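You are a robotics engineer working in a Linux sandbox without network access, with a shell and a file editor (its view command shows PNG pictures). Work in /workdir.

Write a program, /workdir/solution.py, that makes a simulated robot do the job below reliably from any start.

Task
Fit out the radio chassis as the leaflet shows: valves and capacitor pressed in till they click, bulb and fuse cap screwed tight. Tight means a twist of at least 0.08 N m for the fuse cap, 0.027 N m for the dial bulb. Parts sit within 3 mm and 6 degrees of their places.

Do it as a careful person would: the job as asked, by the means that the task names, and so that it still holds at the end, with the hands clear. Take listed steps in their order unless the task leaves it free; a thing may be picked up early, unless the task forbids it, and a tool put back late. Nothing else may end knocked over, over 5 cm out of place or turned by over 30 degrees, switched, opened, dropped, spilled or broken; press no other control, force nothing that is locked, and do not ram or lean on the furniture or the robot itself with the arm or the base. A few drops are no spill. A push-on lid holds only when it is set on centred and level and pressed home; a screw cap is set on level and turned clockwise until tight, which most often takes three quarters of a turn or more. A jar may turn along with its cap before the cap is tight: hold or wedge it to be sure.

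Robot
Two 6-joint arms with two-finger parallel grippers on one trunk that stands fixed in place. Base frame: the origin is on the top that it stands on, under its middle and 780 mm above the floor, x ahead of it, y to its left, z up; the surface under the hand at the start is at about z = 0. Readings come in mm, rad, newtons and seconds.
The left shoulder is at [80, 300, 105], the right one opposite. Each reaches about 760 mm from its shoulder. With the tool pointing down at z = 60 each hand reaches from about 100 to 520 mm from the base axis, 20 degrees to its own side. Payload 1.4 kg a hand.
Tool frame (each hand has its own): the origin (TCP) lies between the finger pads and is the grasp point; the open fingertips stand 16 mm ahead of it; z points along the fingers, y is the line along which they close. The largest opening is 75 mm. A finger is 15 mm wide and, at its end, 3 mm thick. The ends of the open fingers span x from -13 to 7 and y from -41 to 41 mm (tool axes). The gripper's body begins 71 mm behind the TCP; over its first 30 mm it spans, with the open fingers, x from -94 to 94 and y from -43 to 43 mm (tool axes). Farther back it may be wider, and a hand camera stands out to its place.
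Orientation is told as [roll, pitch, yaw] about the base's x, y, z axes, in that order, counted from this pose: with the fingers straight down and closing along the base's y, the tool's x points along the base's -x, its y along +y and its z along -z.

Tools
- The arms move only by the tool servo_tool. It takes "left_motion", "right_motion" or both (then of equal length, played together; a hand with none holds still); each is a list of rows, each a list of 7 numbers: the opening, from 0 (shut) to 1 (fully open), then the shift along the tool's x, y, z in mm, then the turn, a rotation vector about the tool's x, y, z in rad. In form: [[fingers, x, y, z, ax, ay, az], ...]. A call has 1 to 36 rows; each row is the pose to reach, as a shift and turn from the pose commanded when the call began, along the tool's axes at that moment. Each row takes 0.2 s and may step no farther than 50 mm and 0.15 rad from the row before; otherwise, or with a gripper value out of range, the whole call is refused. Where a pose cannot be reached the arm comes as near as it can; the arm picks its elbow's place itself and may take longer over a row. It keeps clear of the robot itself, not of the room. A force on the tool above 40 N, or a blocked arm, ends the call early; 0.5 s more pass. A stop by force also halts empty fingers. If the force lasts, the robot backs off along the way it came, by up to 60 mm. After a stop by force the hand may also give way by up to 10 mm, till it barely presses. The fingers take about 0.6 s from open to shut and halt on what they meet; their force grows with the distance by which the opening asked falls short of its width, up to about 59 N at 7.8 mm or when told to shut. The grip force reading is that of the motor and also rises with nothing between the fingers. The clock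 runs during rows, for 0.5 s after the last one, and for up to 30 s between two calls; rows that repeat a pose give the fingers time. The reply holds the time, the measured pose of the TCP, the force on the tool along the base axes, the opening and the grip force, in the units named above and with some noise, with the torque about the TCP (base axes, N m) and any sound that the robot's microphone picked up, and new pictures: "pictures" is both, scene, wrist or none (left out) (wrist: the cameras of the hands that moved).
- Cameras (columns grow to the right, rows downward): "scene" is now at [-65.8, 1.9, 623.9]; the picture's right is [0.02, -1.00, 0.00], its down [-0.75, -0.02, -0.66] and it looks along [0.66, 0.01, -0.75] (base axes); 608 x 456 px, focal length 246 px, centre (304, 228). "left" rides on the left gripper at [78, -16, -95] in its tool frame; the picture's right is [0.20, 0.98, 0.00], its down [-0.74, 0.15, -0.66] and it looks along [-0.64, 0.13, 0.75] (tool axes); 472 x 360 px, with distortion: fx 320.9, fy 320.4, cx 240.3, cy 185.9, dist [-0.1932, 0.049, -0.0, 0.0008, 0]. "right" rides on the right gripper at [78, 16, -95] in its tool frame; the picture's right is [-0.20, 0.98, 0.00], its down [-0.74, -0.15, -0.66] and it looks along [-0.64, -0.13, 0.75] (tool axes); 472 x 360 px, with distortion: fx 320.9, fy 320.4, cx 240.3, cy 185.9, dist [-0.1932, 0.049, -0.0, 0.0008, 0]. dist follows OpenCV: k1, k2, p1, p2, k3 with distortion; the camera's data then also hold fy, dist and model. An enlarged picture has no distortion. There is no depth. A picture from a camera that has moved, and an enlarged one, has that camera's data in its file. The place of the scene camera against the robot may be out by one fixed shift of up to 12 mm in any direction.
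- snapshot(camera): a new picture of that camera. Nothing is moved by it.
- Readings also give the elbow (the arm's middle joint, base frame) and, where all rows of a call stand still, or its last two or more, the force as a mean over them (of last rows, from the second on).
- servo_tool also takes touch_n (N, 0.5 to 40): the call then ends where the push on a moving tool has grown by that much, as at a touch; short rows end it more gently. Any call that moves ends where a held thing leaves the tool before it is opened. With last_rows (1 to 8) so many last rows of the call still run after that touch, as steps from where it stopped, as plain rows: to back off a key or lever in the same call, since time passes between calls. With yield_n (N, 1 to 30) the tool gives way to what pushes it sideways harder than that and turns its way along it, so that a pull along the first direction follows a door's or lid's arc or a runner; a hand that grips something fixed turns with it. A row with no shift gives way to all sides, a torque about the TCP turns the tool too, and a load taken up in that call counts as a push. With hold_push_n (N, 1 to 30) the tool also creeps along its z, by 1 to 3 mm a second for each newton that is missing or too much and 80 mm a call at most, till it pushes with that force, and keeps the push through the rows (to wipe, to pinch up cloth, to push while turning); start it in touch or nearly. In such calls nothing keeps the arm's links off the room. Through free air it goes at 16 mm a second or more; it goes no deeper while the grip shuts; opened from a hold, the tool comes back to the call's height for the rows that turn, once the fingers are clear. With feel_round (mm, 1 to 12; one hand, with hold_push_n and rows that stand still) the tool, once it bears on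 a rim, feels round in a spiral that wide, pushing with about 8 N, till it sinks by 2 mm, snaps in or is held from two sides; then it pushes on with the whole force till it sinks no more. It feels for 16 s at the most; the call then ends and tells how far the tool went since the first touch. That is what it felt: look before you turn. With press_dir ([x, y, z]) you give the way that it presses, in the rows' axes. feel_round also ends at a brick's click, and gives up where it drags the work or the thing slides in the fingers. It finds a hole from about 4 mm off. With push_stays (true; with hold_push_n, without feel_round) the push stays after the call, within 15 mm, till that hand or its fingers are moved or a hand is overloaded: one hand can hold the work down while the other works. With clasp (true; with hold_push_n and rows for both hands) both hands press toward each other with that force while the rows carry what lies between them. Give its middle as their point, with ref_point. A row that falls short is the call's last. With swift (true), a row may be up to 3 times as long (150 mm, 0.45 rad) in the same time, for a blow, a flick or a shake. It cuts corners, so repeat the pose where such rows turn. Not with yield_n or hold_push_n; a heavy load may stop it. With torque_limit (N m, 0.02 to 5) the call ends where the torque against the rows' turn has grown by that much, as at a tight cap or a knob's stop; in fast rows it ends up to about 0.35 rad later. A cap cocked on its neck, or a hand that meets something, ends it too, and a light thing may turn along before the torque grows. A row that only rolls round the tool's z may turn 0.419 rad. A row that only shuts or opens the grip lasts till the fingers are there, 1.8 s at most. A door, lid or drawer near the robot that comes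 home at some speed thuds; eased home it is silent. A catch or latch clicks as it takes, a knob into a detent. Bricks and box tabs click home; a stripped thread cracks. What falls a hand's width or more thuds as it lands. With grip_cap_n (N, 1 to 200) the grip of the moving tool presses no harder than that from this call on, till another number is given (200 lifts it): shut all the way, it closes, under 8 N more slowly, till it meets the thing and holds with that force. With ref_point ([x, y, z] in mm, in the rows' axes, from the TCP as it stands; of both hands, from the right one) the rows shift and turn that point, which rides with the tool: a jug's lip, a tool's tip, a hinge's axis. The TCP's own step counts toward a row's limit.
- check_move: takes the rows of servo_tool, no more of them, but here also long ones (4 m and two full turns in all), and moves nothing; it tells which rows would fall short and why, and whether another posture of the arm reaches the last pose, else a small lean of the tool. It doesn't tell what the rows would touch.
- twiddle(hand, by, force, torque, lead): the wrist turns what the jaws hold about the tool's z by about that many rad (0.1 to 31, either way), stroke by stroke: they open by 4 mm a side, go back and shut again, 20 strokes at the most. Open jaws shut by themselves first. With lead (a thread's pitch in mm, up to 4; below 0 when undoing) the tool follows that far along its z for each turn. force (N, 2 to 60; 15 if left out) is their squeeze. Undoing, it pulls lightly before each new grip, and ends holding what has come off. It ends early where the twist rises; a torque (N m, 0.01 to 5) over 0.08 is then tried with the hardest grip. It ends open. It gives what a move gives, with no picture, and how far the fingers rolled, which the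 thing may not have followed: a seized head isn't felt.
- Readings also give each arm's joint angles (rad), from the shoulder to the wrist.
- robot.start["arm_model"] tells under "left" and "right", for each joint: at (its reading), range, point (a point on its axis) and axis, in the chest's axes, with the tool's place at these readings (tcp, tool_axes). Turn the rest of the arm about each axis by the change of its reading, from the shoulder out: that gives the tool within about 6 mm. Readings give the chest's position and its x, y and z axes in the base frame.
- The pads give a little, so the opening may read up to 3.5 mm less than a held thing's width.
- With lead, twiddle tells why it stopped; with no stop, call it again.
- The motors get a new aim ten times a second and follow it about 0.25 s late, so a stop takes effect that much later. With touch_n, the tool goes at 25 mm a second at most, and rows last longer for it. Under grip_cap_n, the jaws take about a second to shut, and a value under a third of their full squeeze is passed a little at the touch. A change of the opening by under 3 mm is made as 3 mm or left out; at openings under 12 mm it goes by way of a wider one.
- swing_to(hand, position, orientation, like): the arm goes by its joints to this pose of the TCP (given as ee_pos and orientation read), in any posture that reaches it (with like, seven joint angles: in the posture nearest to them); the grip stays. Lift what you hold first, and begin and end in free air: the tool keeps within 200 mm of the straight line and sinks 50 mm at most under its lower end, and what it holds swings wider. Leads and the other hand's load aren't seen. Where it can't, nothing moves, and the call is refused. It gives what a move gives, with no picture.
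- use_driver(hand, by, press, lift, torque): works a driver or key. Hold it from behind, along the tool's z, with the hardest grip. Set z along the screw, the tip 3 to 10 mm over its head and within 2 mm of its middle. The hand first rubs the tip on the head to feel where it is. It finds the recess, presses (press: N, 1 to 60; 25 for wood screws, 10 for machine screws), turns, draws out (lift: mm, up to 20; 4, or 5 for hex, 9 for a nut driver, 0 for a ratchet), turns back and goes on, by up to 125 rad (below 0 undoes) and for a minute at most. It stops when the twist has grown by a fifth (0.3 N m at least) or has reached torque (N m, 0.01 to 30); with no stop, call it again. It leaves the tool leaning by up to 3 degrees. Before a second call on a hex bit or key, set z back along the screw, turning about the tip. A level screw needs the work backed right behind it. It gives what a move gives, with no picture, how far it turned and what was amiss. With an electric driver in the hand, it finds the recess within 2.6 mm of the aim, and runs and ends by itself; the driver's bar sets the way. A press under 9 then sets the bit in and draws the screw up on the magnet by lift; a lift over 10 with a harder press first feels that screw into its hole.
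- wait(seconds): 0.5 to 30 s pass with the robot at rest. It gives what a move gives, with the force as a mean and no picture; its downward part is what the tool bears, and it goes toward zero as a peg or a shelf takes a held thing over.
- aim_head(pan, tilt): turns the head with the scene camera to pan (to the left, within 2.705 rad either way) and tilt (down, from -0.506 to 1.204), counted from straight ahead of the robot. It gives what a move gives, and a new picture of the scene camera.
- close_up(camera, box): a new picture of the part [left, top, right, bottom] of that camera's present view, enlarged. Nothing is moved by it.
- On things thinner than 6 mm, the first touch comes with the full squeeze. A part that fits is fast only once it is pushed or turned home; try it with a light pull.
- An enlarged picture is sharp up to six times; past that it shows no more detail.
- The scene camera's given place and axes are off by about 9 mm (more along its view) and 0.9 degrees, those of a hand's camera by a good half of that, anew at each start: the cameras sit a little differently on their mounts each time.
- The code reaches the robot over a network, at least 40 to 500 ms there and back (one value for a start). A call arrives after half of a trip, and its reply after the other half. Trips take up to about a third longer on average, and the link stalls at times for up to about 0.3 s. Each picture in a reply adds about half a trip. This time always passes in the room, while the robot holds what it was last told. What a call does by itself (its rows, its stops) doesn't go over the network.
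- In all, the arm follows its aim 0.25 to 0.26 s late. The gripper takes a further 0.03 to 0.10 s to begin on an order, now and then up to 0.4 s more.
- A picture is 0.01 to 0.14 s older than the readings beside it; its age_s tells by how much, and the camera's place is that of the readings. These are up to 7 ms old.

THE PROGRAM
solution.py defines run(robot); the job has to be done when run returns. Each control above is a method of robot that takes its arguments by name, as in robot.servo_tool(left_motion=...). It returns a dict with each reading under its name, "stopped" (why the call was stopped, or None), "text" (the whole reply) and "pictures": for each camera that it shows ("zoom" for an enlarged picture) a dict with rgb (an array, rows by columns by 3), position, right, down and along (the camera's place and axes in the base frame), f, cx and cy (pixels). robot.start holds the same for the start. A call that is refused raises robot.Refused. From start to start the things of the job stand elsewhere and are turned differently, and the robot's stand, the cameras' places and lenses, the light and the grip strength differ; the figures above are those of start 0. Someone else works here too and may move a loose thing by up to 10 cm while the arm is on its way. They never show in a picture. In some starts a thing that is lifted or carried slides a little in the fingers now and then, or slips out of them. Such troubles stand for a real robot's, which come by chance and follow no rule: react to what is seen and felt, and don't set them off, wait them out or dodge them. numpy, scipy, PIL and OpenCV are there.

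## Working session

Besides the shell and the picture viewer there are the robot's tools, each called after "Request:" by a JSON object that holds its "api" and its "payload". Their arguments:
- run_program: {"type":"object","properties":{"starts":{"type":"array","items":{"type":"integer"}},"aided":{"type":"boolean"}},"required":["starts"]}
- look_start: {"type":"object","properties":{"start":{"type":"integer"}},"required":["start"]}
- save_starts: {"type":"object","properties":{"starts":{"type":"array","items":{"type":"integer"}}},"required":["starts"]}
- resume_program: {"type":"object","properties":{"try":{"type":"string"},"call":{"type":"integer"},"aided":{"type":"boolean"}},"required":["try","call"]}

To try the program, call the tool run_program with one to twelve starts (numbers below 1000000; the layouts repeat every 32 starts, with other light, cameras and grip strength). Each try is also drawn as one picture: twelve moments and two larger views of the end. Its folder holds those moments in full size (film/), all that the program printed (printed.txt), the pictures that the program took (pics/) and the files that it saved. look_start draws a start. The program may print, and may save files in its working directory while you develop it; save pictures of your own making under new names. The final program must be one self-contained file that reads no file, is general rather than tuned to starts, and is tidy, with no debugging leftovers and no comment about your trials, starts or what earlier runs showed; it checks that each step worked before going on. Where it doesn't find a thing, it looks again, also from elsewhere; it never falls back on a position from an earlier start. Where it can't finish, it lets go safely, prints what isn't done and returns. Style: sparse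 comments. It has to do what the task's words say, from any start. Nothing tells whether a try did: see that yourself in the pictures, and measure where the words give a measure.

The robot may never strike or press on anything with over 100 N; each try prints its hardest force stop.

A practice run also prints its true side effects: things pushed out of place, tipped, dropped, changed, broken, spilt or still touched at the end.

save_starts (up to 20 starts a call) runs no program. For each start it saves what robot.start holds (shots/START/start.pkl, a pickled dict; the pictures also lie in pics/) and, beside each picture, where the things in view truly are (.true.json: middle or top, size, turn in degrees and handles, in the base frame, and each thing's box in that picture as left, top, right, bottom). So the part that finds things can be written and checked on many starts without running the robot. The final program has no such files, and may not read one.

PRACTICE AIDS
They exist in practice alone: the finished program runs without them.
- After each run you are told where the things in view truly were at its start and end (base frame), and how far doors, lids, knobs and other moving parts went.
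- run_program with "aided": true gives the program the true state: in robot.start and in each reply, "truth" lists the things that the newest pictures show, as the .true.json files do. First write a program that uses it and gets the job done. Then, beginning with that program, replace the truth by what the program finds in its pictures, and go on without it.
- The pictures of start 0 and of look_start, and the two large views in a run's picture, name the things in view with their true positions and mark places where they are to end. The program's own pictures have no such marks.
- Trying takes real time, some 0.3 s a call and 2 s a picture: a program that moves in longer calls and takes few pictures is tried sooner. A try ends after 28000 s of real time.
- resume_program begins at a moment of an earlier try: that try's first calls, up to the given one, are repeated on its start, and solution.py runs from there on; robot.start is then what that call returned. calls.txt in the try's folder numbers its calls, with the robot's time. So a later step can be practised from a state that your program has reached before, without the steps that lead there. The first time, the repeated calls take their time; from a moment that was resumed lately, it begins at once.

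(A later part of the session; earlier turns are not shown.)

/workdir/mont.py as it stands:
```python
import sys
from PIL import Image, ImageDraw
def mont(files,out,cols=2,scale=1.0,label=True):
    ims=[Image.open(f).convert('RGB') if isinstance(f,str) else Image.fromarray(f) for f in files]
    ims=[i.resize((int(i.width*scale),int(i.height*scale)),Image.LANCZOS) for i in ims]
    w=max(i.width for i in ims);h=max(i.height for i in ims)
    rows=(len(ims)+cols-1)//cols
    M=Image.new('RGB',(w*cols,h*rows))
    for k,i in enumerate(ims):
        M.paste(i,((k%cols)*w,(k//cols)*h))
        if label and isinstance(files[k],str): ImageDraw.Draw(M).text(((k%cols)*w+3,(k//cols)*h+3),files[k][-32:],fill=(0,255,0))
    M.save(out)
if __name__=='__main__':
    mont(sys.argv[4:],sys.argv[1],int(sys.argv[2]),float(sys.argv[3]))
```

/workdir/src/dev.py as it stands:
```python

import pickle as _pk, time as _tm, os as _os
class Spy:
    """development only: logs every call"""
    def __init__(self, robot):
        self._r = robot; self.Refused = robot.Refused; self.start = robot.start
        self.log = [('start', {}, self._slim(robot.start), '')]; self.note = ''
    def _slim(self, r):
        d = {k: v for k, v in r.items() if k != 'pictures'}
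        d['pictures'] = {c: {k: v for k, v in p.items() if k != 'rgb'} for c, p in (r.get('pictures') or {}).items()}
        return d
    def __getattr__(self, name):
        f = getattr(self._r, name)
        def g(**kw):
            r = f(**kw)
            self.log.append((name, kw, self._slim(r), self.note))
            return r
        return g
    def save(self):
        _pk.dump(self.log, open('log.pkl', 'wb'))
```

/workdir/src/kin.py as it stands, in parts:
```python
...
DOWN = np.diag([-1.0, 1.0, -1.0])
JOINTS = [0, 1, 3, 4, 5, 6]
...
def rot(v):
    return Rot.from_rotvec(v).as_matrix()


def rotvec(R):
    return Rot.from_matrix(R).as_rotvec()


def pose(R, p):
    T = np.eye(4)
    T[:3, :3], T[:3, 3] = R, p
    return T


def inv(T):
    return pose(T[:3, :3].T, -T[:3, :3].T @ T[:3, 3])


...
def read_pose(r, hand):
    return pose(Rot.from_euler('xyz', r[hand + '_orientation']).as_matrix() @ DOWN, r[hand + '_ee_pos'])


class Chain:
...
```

View /workdir/tmp/a.png

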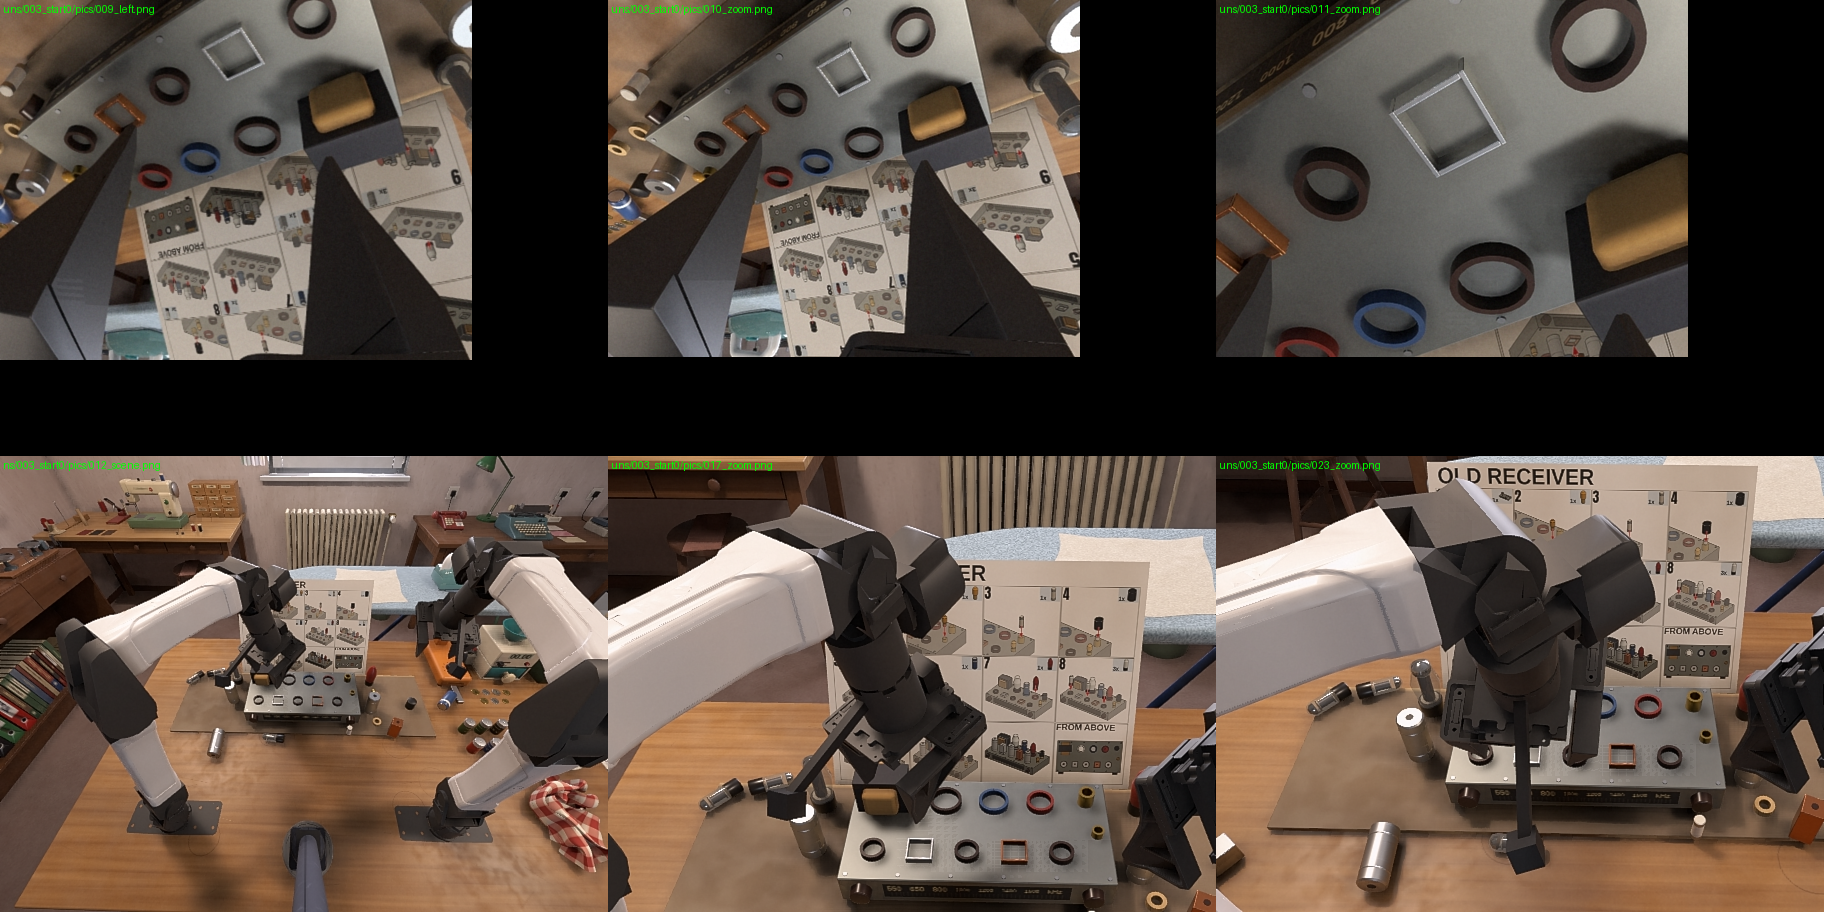

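View /workdir/tmp/b.png

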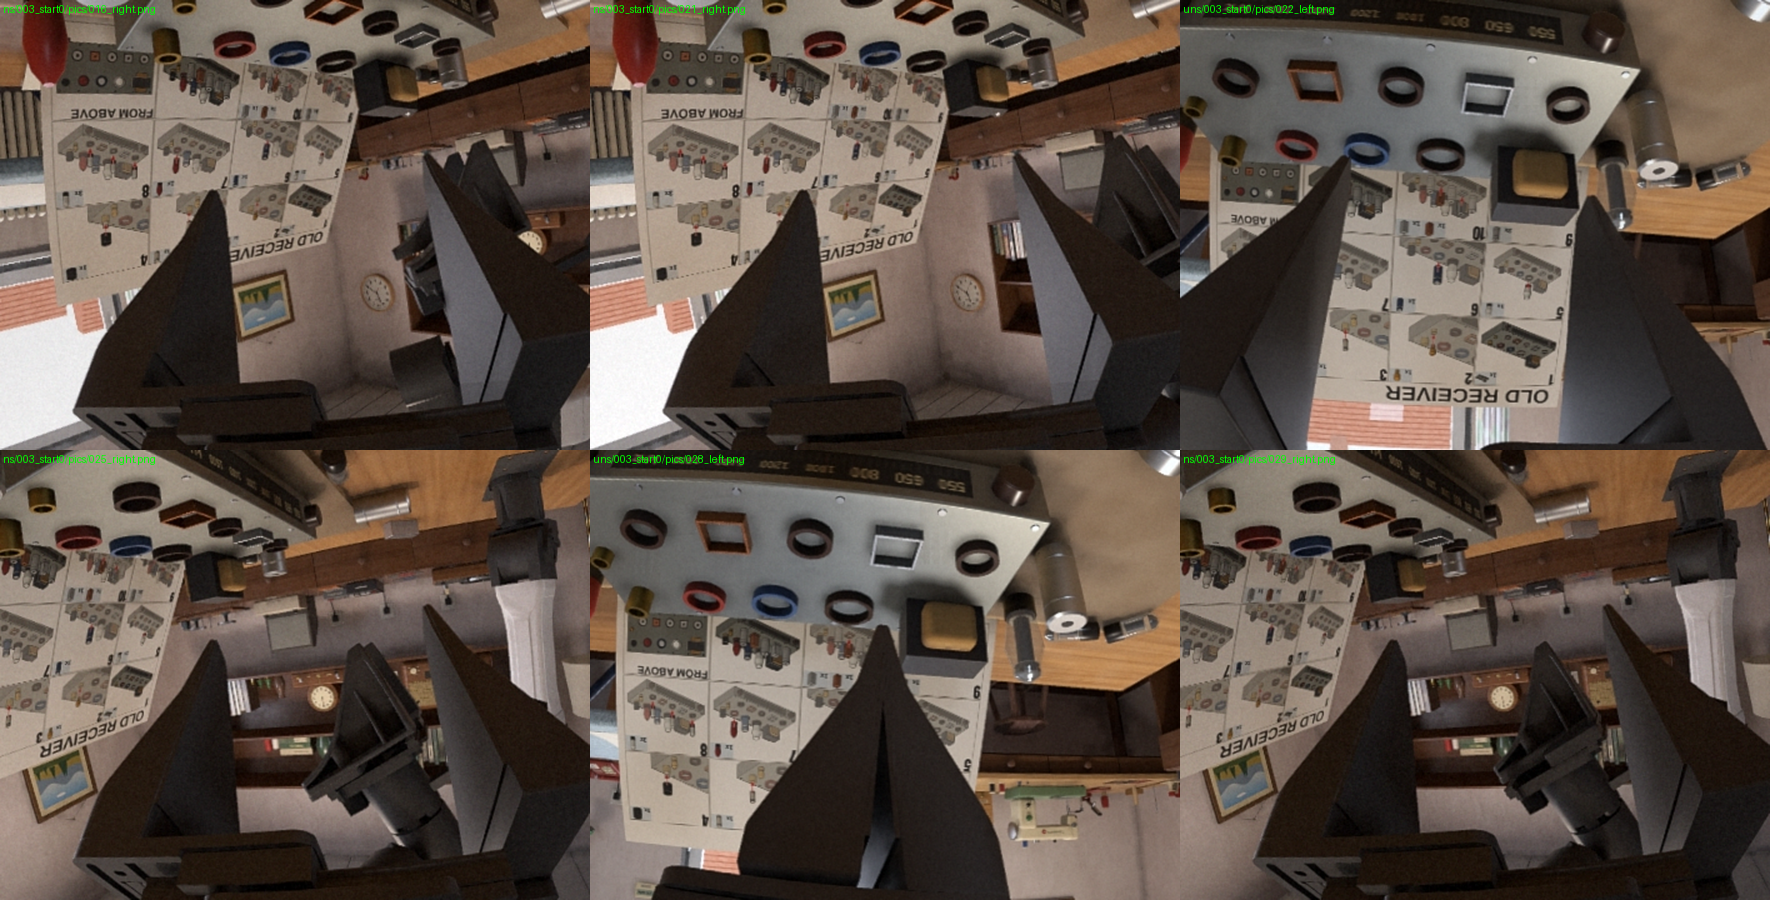

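```bash
cd /workdir
cat > exp_base.py <<'E'
def heading(az, tilt, roll=0.0):
    return rot([0,0,az]) @ rot([0,-tilt,0]) @ DOWN @ rot([0,0,roll])
class Arm:
    def __init__(s, robot, hand):
        s.robot, s.hand = robot, hand; s.chain = Chain(robot.start, hand); s.r = robot.start; s.grip = 1.0
        s.side = 1 if hand=='left' else -1
    @property
    def T(s): return read_pose(s.r, s.hand)
    @property
    def q(s): return np.array(s.r[s.hand+'_joint angles'])[JOINTS]
    def go(s, T, step=30, quiet=True, **kw):
        D = inv(s.T) @ T; v = rotvec(D[:3,:3]); p = D[:3,3]
        n = int(max(np.linalg.norm(p)/step, np.linalg.norm(v)/0.12)) + 1
        rows = [[s.grip, *(p*k/n), *(v*k/n)] for k in range(1, n+1)]
        s.r = s.robot.servo_tool(**{s.hand+'_motion': [[float(x) for x in r] for r in rows]}, **kw)
        D = inv(T) @ s.T
        if not quiet or s.r['stopped'] or np.linalg.norm(D[:3,3])>5: print(s.hand, n, 't', s.r['time_s'], 'err', (s.T[:3,3]-T[:3,3]).round(1), np.degrees(rotvec(D[:3,:3])).round(2), s.r[s.hand+'_contact_force'], s.r['stopped'])
    def park(s):
        s.go(pose(heading(0,0.3),[380,s.side*300,200]))
        s.go(pose(heading(s.side*0.35,0.75),[280,s.side*380,320]))
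def zoom(robot, cam, pic, P, half):
    Rm=np.array([pic['right'],pic['down'],pic['along']]); c=Rm@(np.array(P,float)-pic['position'])
    u,v=pic['cx']+pic['f']*c[0]/c[2],pic['cy']+pic['f']*c[1]/c[2]; w=pic['f']*half/c[2]
    H,W=pic['rgb'].shape[:2]
    return robot.close_up(camera=cam,box=[float(max(0,u-w)),float(max(0,v-0.75*w)),float(min(W,u+w)),float(min(H,v+0.75*w))])
E
cat > exp2.py <<'E'
def run(robot):
    robot = Spy(robot)
    L, R = Arm(robot,'left'), Arm(robot,'right')
    L.park(); R.park()
    pic=robot.aim_head(pan=0.0,tilt=0.9)['pictures']['scene']
    cy=[o['centre'][1] for o in robot.start['truth'] if o['name']=='radio chassis'][0]
    robot.note='tiles'
    zoom(robot,'scene',pic,[390,cy,40],200)
    for y in (-100,0,100): zoom(robot,'scene',pic,[390,cy+y,54],100)
    for x in (250,470):
        for y in (-340,-170,170,340): zoom(robot,'scene',pic,[x,cy+y,20],150)
    robot.note='calib'
    for A in (L,R):
        s=A.side
        for (x,y,z,az,tilt,roll) in [(330,140,190,-0.6,0.3,0),(340,80,170,-0.65,0.2,0),(290,20,170,0,0.25,0),(330,60,170,-0.5,0.6,0),(360,160,170,-1.2,0.3,0),(350,90,180,-0.6,0.3,0.9),(330,60,180,-0.6,0.3,-0.9),(300,0,230,-0.3,0.4,0),(260,100,150,-0.3,0.1,0),(400,60,160,-0.5,0.5,0),(360,-40,160,-0.7,0.6,0),(330,140,190,-0.6,0.3,0)]:
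            A.go(pose(heading(s*az,tilt,s*roll),[x,cy*0.5+s*y,z]))
            robot.close_up(camera=A.hand,box=[0,0,472,360])
            robot.close_up(camera=A.hand,box=[90,0,390,225])
        robot.note='gripper'
        for grip,(az,tilt,roll) in [(1,(-1.57,0.9,0)),(0,(-1.57,1.57,0)),(0.4,(-1.57,1.57,0.9)),(0.4,(-1.57,1.57,-0.7))]:
            A.grip=grip
            A.go(pose(heading(s*az,tilt,s*roll),[200,s*0,230]))
            A.go(pose(heading(s*az,tilt,s*roll),[200,s*0,230]))
            zoom(robot,'scene',pic,[200,s*50,230],130)
            robot.close_up(camera=A.hand,box=[0,0,472,360])
        A.grip=1
        A.go(pose(heading(-s*0.5,0.7),[270,s*200,280]))
        A.go(pose(heading(s*0.35,0.75),[280,s*380,320]))
        robot.note='calib'
    robot.save()
E
cat src/kin.py src/dev.py exp_base.py exp2.py > solution.py
```

```text
(no output)
```

Request:
{"api": "run_program", "payload": {"starts": [0,4], "aided": true}}

```text
start 0: the program ran to its end; ended at 112 s after 125 calls; force stops 0; side effects: none; picture: runs/004_start0/film.png
truly, at the start (base frame, mm): radio chassis middle [384.0, 20.0, 59.0], turned -90.0 degrees; screening can middle [390.0, 235.0, 44.0], turned -90.0 degrees; screening can middle [236.0, 249.0, 16.0], turned -88.0 degrees; screening can middle [359.0, -183.0, 44.0], turned -180.0 degrees; copper coil middle [283.0, -234.0, 37.0], turned -113.0 degrees; fuse cartridge middle [276.0, -110.0, 27.0], turned -15.0 degrees; small valve middle [259.0, 99.0, 11.0], turned 172.0 degrees; small valve middle [469.0, 380.0, 20.0], turned -137.0 degrees; small valve middle [496.0, 314.0, 20.0], turned 17.0 degrees; large valve middle [465.0, 235.0, 55.0], turned -90.0 degrees; red valve middle [465.0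, -195.0, 49.0], turned -90.0 degrees; blue capacitor middle [397.0, -426.0, 15.0], turned 45.0 degrees; fuse cap middle [375.0, -305.0, 24.0], turned 109.0 degrees; dial bulb middle [416.0, -210.0, 17.0], turned 121.0 degrees; rechargeable battery middle [300.0, -440.0, 25.0], turned -71.0 degrees; number wheel middle [505.0, -470.0, 52.0], turned to 0.0 degrees (shut 0.0, open 270.0)
truly, at the end (base frame, mm): radio chassis middle [384.0, 20.0, 59.0], turned -90.0 degrees; screening can middle [390.0, 235.0, 44.0], turned -90.0 degrees; screening can middle [236.0, 249.0, 16.0], turned -88.0 degrees; screening can middle [359.0, -183.0, 44.0], turned -180.0 degrees; silver coil middle [228.0, 437.0, 13.0], turned -37.0 degrees; copper coil middle [283.0, -234.0, 37.0], turned -113.0 degrees; fuse cartridge middle [276.0, -110.0, 27.0], turned -15.0 degrees; small valve middle [259.0, 99.0, 11.0], turned 172.0 degrees; small valve middle [469.0, 380.0, 20.0], turned -137.0 degrees; small valve middle [496.0, 314.0, 20.0], turned 17.0 degrees; large valve middle [465.0, 235.0, 55.0], turned -90.0 degrees; red valve middle [465.0, -195.0, 49.0], turned -90.0 degrees; blue capacitor middle [397.0, -426.0, 15.0], turned 45.0 degrees; fuse cap middle [375.0, -305.0, 24.0], turned 109.0 degrees; rechargeable battery middle [300.0, -440.0, 25.0], turned -71.0 degrees; battery middle [240.0, -440.0, 25.0], turned -48.0 degrees
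truly, parts that move: number wheel turns from 0 (shut) to 270 (open) degrees: 0 at the start, 0 to 0 on the way, 0 at the end

start 4: the program ran to its end; ended at 109 s after 125 calls; force stops 0; side effects: none; picture: runs/004_start4/film.png
truly, at the start (base frame, mm): radio chassis middle [384.0, -80.0, 59.0], turned -90.0 degrees; screening can middle [390.0, 135.0, 44.0], turned -90.0 degrees; screening can middle [426.0, 291.0, 44.0], turned -146.0 degrees; screening can middle [360.0, -290.0, 44.0], turned 10.0 degrees; silver coil middle [372.0, 324.0, 28.0], turned 115.0 degrees; copper coil middle [218.0, -377.0, 28.0], turned -49.0 degrees; fuse cartridge middle [297.0, -289.0, 27.0], turned 116.0 degrees; small valve middle [253.0, 115.0, 15.0], turned -172.0 degrees; small valve middle [257.0, 252.0, 16.0], turned 142.0 degrees; small valve middle [281.0, 344.0, 11.0], turned -180.0 degrees; large valve middle [463.0, 115.0, 28.0], turned -77.0 degrees; red valve middle [465.0, -295.0, 49.0], turned -90.0 degrees; blue capacitor middle [475.0, -376.0, 24.0], turned 134.0 degrees; radio board middle [390.0, -80.0, 9.0], turned -90.0 degrees; rechargeable battery middle [300.0, -540.0, 25.0], turned -71.0 degrees; radio leaflet middle [605.0, -80.0, 133.0], turned -90.0 degrees
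truly, at the end (base frame, mm): radio chassis middle [384.0, -80.0, 59.0], turned -90.0 degrees; screening can middle [390.0, 135.0, 44.0], turned -90.0 degrees; screening can middle [426.0, 291.0, 44.0], turned -146.0 degrees; screening can middle [360.0, -290.0, 44.0], turned 10.0 degrees; silver coil middle [372.0, 324.0, 28.0], turned 115.0 degrees; copper coil middle [218.0, -377.0, 28.0], turned -49.0 degrees; fuse cartridge middle [297.0, -289.0, 27.0], turned 116.0 degrees; small valve middle [253.0, 115.0, 15.0], turned -172.0 degrees; small valve middle [257.0, 252.0, 16.0], turned 142.0 degrees; small valve middle [281.0, 344.0, 11.0], turned -180.0 degrees; large valve middle [463.0, 115.0, 28.0], turned -77.0 degrees; red valve middle [465.0, -295.0, 49.0], turned -90.0 degrees; blue capacitor middle [475.0, -376.0, 24.0], turned 134.0 degrees; fuse cap middle [294.0, -487.0, 15.0], turned 19.0 degrees; dial bulb middle [267.0, -443.0, 11.0], turned 162.0 degrees; rechargeable battery middle [300.0, -540.0, 25.0], turned -71.0 degrees
left 6 t 30.0 err [ 4.7  8.7 -8.8] [ 1.27  0.7  -6.38] [-3.7, 6.2, -5.0] None
```

```bash
cd /workdir; ls runs; d=$(ls -d runs/*start0 | tail -1); ls $d/pics | grep png | tr '\n' ' '
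```

```text
002_start0
003_start0
004_start0
004_start4
000_left.png 000_right.png 000_scene.png 006_scene.png 007_zoom.png 008_zoom.png 009_zoom.png 010_zoom.png 011_zoom.png 012_zoom.png 013_zoom.png 014_zoom.png 015_zoom.png 016_zoom.png 017_zoom.png 018_zoom.png 021_zoom.png 022_zoom.png 024_zoom.png 025_zoom.png 027_zoom.png 028_zoom.png 031_zoom.png 032_zoom.png 034_zoom.png 035_zoom.png 037_zoom.png 038_zoom.png 041_zoom.png 042_zoom.png 044_zoom.png 045_zoom.png 047_zoom.png 048_zoom.png 051_zoom.png 052_zoom.png 054_zoom.png 055_zoom.png 057_zoom.png 058_zoom.png 062_zoom.png 063_zoom.png 066_zoom.png 067_zoom.png 071_zoom.png 072_zoom.png 076_zoom.png 077_zoom.png 082_zoom.png 083_zoom.png 085_zoom.png 086_zoom.png 089_zoom.png 090_zoom.png 092_zoom.png 093_zoom.png 095_zoom.png 097_zoom.png 099_zoom.png 100_zoom.png 103_zoom.png 104_zoom.png 106_zoom.png 107_zoom.png 109_zoom.png 110_zoom.png 113_zoom.png 114_zoom.png 116_zoom.png 117_zoom.png 120_zoom.png 121_zoom.png 124_zoom.png 125_zoom.png 129_zoom.png 130_zoom.png 133_zoom.png 134_zoom.png 138_zoom.png 139_zoom.png 
```

```bash
cd /workdir; cat > tools.py <<'E'
import pickle,glob,json,os,sys
import numpy as np,cv2
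from PIL import Image
from mont import mont
np.set_printoptions(precision=2,suppress=True,linewidth=200)
def load(run):
    """list of dicts for each picture: name, kw, reply, note, pic, state (last reply with readings)"""
    if not os.path.isdir(run): run='runs/'+run
    log=pickle.load(open(run+'/log.pkl','rb'))
    files=sorted(glob.glob(run+'/pics/*.png'),key=lambda f:(int(os.path.basename(f).split('_')[0]),f))
    groups={}
    for f in files: groups.setdefault(int(os.path.basename(f).split('_')[0]),[]).append(f)
    groups=[groups[k] for k in sorted(groups)]
    out=[];g=0;state=None
    for i,(name,kw,r,note) in enumerate(log):
        if 'left_ee_pos' in r: state=r
        if r['pictures']:
            for f in groups[g]:
                c=os.path.basename(f)[:-4].split('_')[1]
                out.append(dict(i=i,name=name,kw=kw,reply=r,note=note,cam=kw.get('camera',c),file=f,meta=r['pictures'][c],state=state))
            g+=1
    return log,out
def pic(e):
    return dict(e['meta'],rgb=np.array(Image.open(e['file']).convert('RGB')))
E
p=runs/004_start0/pics; python3 mont.py tmp/a.png 3 1.0 $p/008_zoom.png $p/009_zoom.png $p/010_zoom.png $p/022_zoom.png $p/028_zoom.png $p/090_zoom.png;  python3 mont.py tmp/b.png 4 0.8 $p/062_zoom.png $p/066_zoom.png $p/071_zoom.png $p/076_zoom.png $p/063_zoom.png $p/067_zoom.png $p/072_zoom.png $p/077_zoom.png; p=runs/004_start4/pics; python3 mont.py tmp/c.png 3 1.0 $p/01[1-8]_zoom.png
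```

```text
(no output)
```

View /workdir/tmp/a.png

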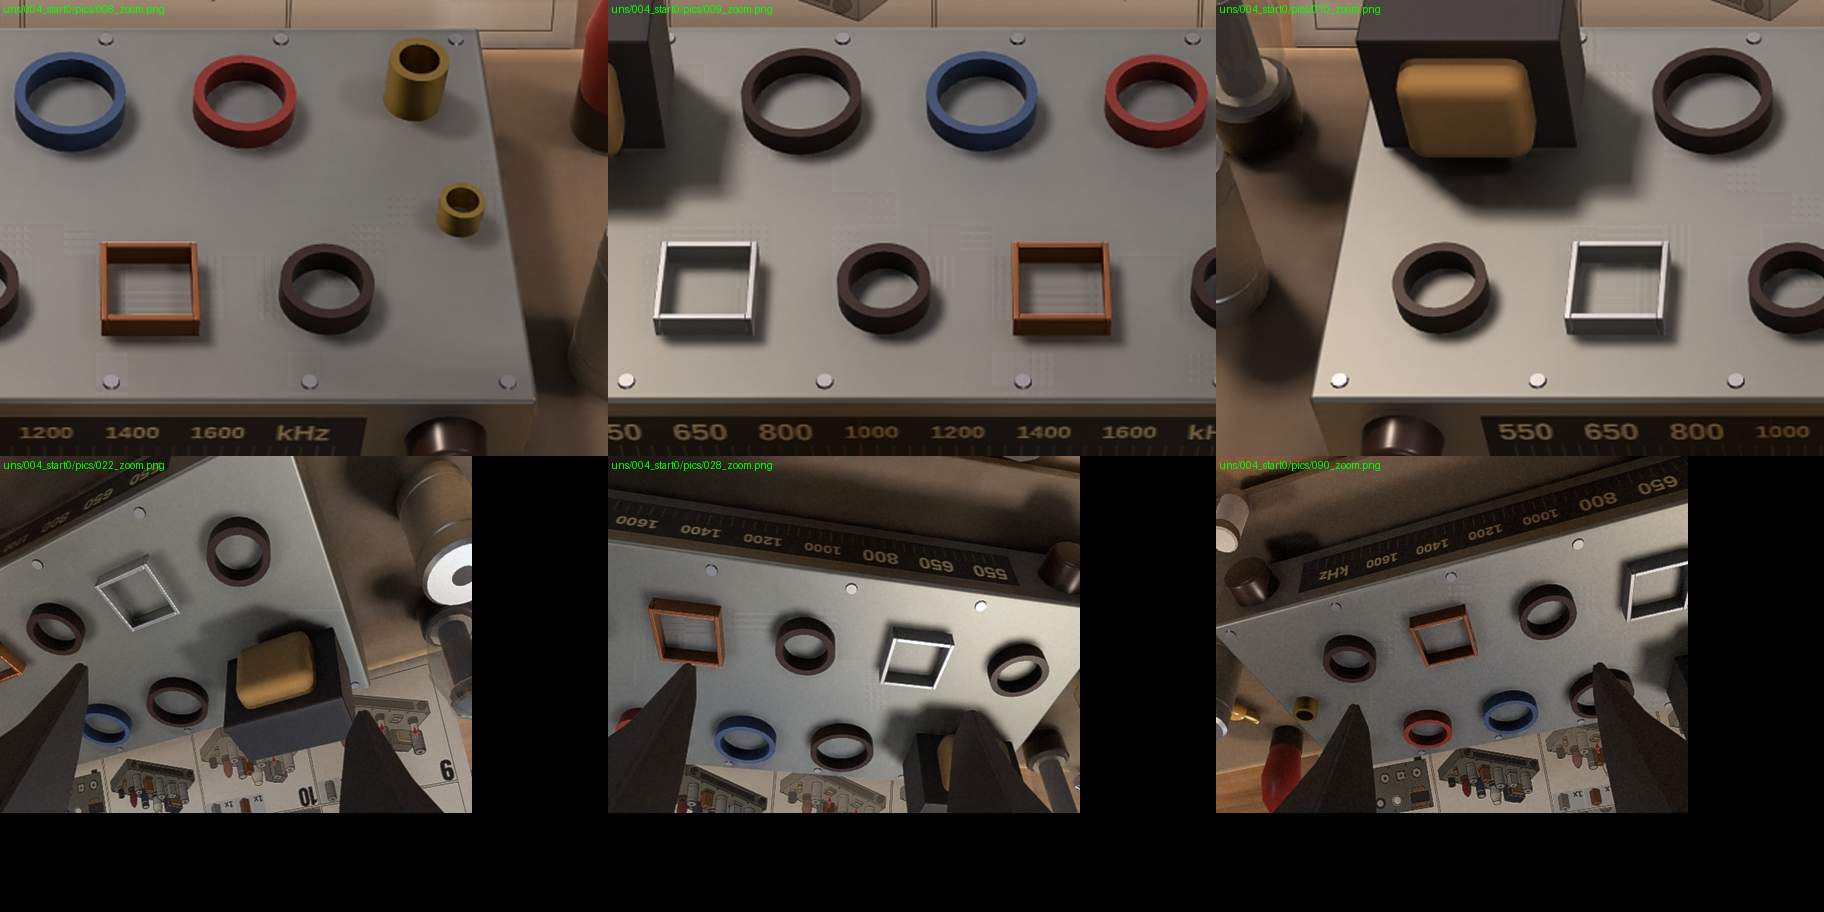

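View /workdir/tmp/b.png

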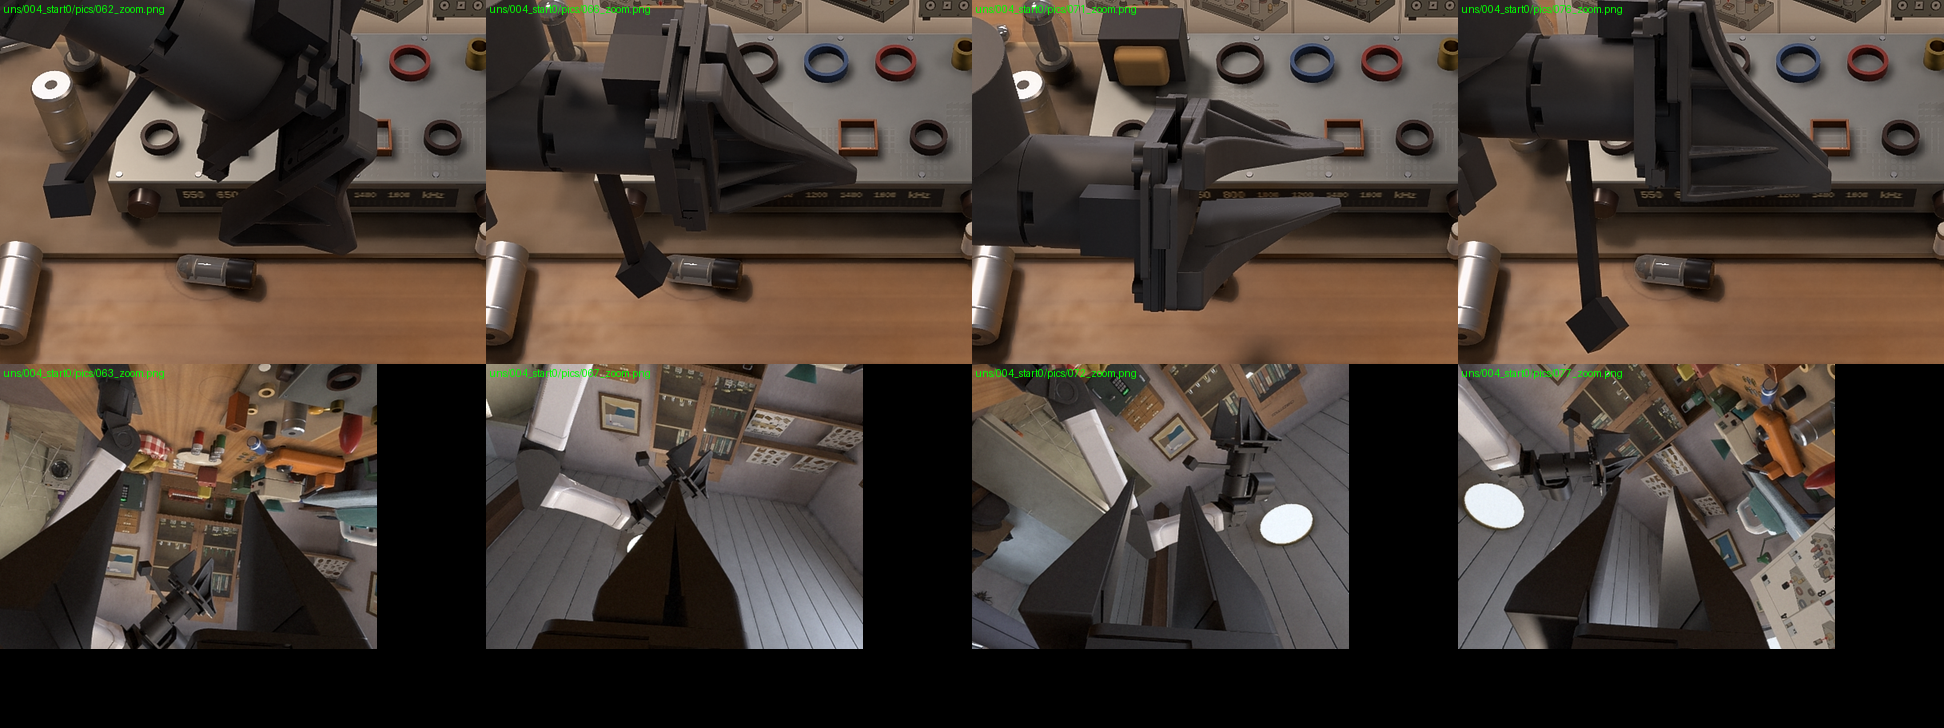

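View /workdir/tmp/c.png

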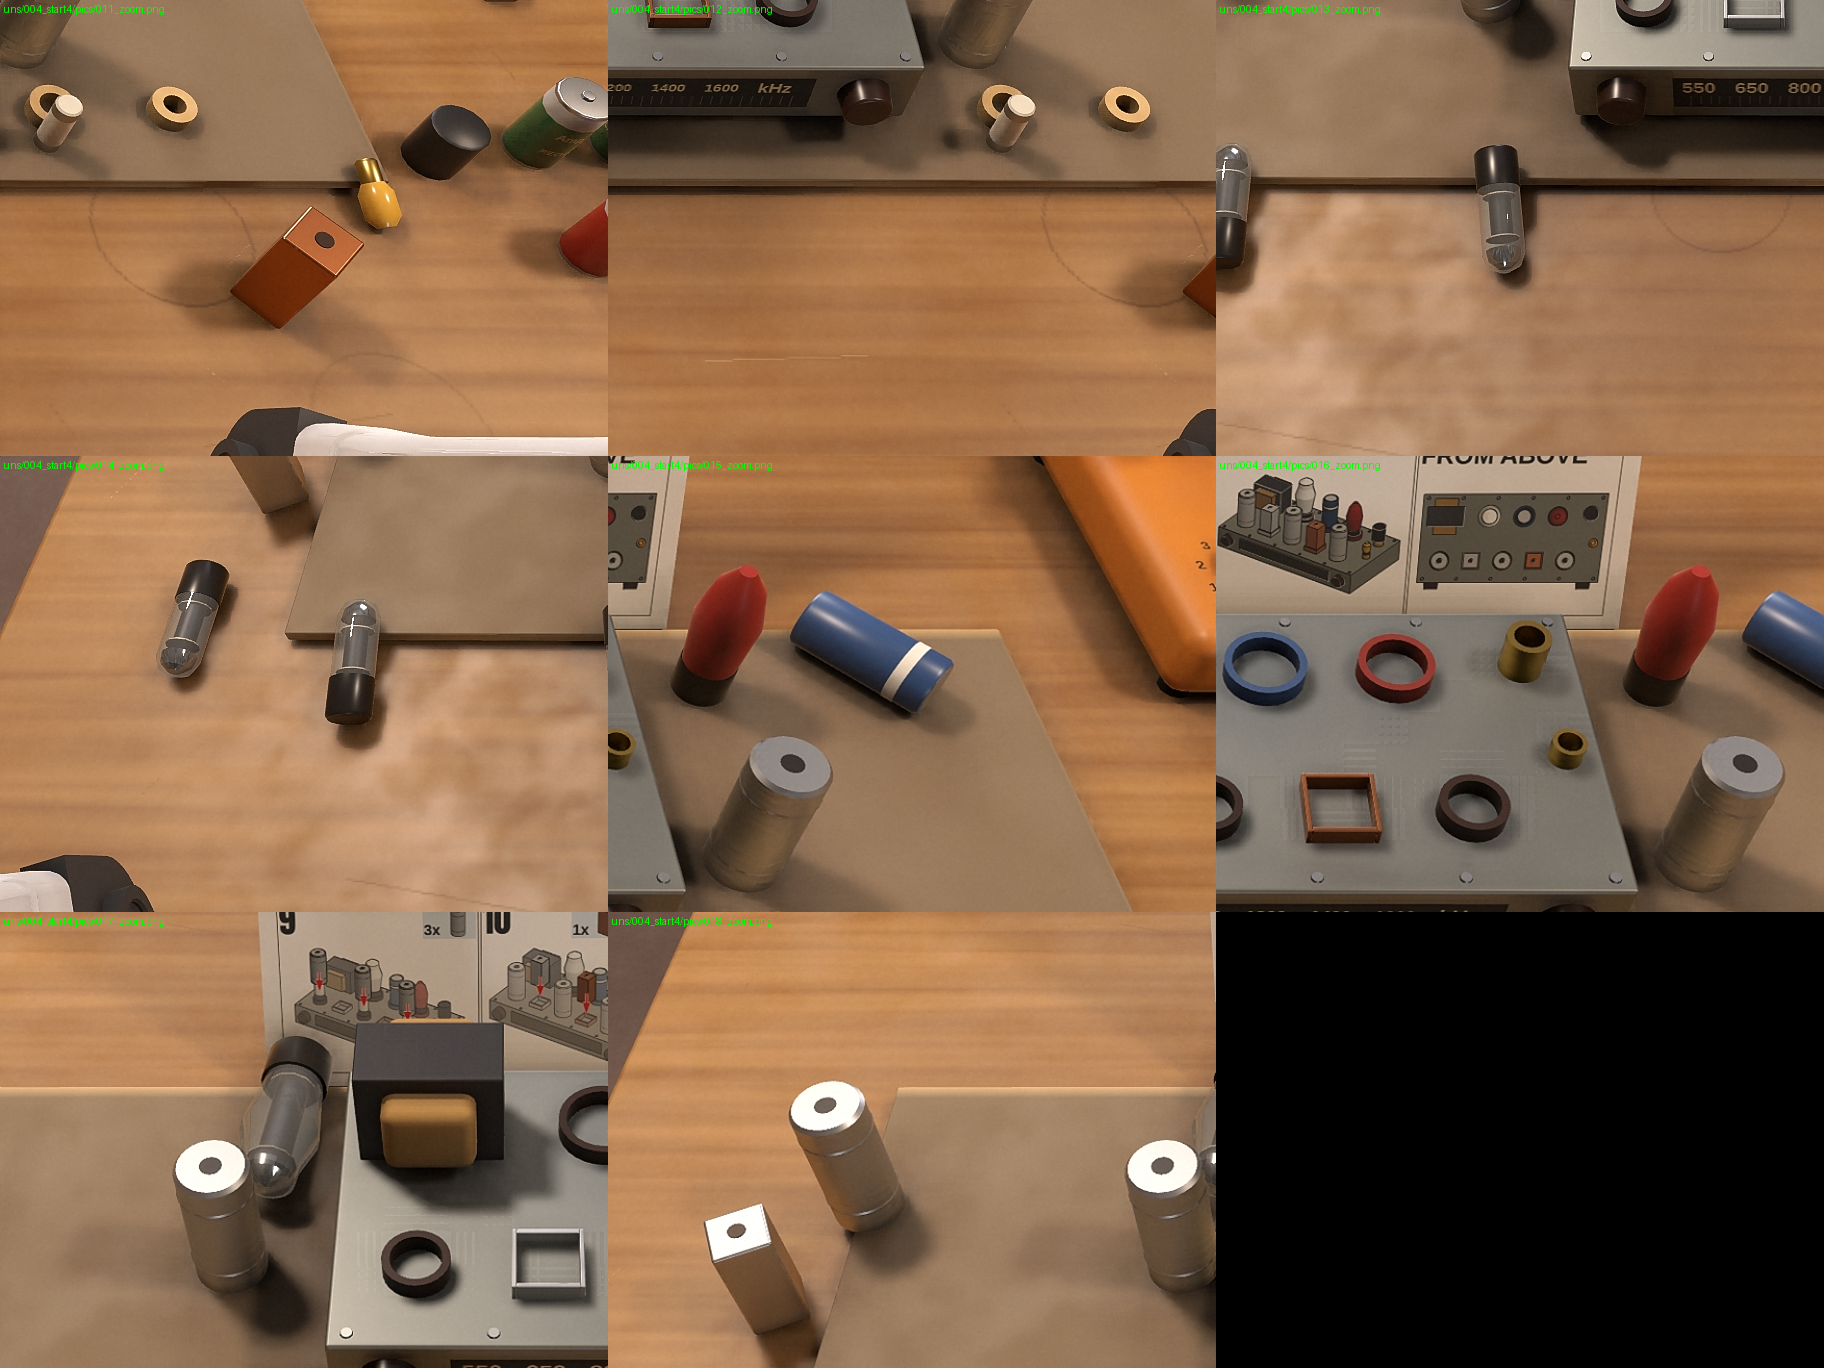

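```bash
cd /workdir; python3 - <<'E'
from tools import *
log,P=load('004_start0')
def bp(n,u,v,z):
    e=[e for e in P if e['file'].endswith('%03d_zoom.png'%n)][0]['meta']
    d=np.array(e['along'])+np.array(e['right'])*(u-e['cx'])/e['f']+np.array(e['down'])*(v-e['cy'])/e['f']
    p=np.array(e['position']);return p+d*(z-p[2])/d[2]-[390,20,0]
print([ (e['meta']['f'],e['meta']['cx'],e['meta']['cy'],e['kw']['box']) for e in P[4:8]])
for nm,n,u,v,z in [('large',9,193,92,62),('blue',9,374,92,62),('red',9,548,92,62),('silver',9,99,280,62),('mid',9,276,279,62),('copper',9,454,280,62),('left',10,225,279,62),('right',8,327,279,62),('fuse',8,419,58,72),('bulb',8,462,198,62),
 ('rf',9,18,381,55),('rf',9,217,381,55),('rf',9,415,381,55),('rf',8,508,381,55),('rf',10,123,381,55),('rb',9,234,38,55),('rb',8,456,38,55),('cornerFR',8,536,399,54),('cornerFL',10,95,399,54),('cornerBR',8,477,29,54),
 ('trFLb',10,165,147,54),('trFRb',10,361,147,54),('trFLt',10,140,41,109),('trFRt',10,350,41,109),('largeL',9,133,92,62),('largeLi',9,145,92,62),('blueL',9,318,92,62),('blueLi',9,330,92,62),('redL',9,497,92,62),('redLi',9,509,92,62),('midL',9,229,279,62),('midLi',9,241,279,62),('cu',9,404,242,62),('cu',9,503,319,62),('fuseL',8,389,58,72),('fuseLi',8,398,58,72),('bulbL',8,438,198,62),('bulbLi',8,446,198,62)]:
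    print(nm,bp(n,u,v,z))
E
```

```text
[(1123.3, 335.7, 226.4, [230.4703918533969, 178.41787157487255, 363.5950748302985, 278.2613838075488]), (2213.3, 63.9, 251.8, [296.92885075491176, 200.02687114421622, 364.48364287940103, 250.69296523758317]), (2213.3, 367.9, 251.4, [263.14584743182974, 200.06694792828424, 330.7099127712501, 250.7399969328495]), (2213.3, 671.4, 250.9, [229.35356808108847, 200.1070357165059, 296.92690918164925, 250.78704154192644])]
large [53.36 38.67 62.  ]
blue [ 53.26 -23.11  62.  ]
red [ 53.17 -82.49  62.  ]
silver [-27.7   64.75  62.  ]
mid [-27.38   8.39  62.  ]
copper [-27.88 -48.32  62.  ]
left [-27.41 121.31  62.  ]
right [ -27.4  -104.73   62.  ]
fuse [  59.71 -141.63   72.  ]
bulb [   6.13 -151.57   62.  ]
rf [-61.99  88.1   55.  ]
rf [-62.09  26.14  55.  ]
rf [-62.19 -35.5   55.  ]
rf [ -62.24 -159.12   55.  ]
rf [-62.08 149.87  55.  ]
rb [85.58 26.16 55.  ]
rb [  85.48 -159.44   55.  ]
cornerFR [ -68.36 -167.18   54.  ]
cornerFL [-68.17 157.81  54.  ]
cornerBR [  90.85 -167.63   54.  ]
trFLb [ 35.41 150.68  54.  ]
trFRb [35.3  84.24 54.  ]
trFLt [ 32.15 148.34 109.  ]
trFRt [ 32.05  81.42 109.  ]
largeL [53.4  59.14 62.  ]
largeLi [53.39 55.05 62.  ]
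blueL [53.3 -4.  62. ]
blueLi [53.29 -8.09 62.  ]
redL [ 53.2  -65.09  62.  ]
redLi [ 53.19 -69.18  62.  ]
midL [-27.36  23.36  62.  ]
midLi [-27.37  19.54  62.  ]
cu [-12.34 -32.57  62.  ]
cu [-43.39 -63.31  62.  ]
fuseL [  59.73 -131.45   72.  ]
fuseLi [  59.72 -134.5    72.  ]
bulbL [   6.14 -143.69   62.  ]
bulbLi [   6.14 -146.32   62.  ]
```

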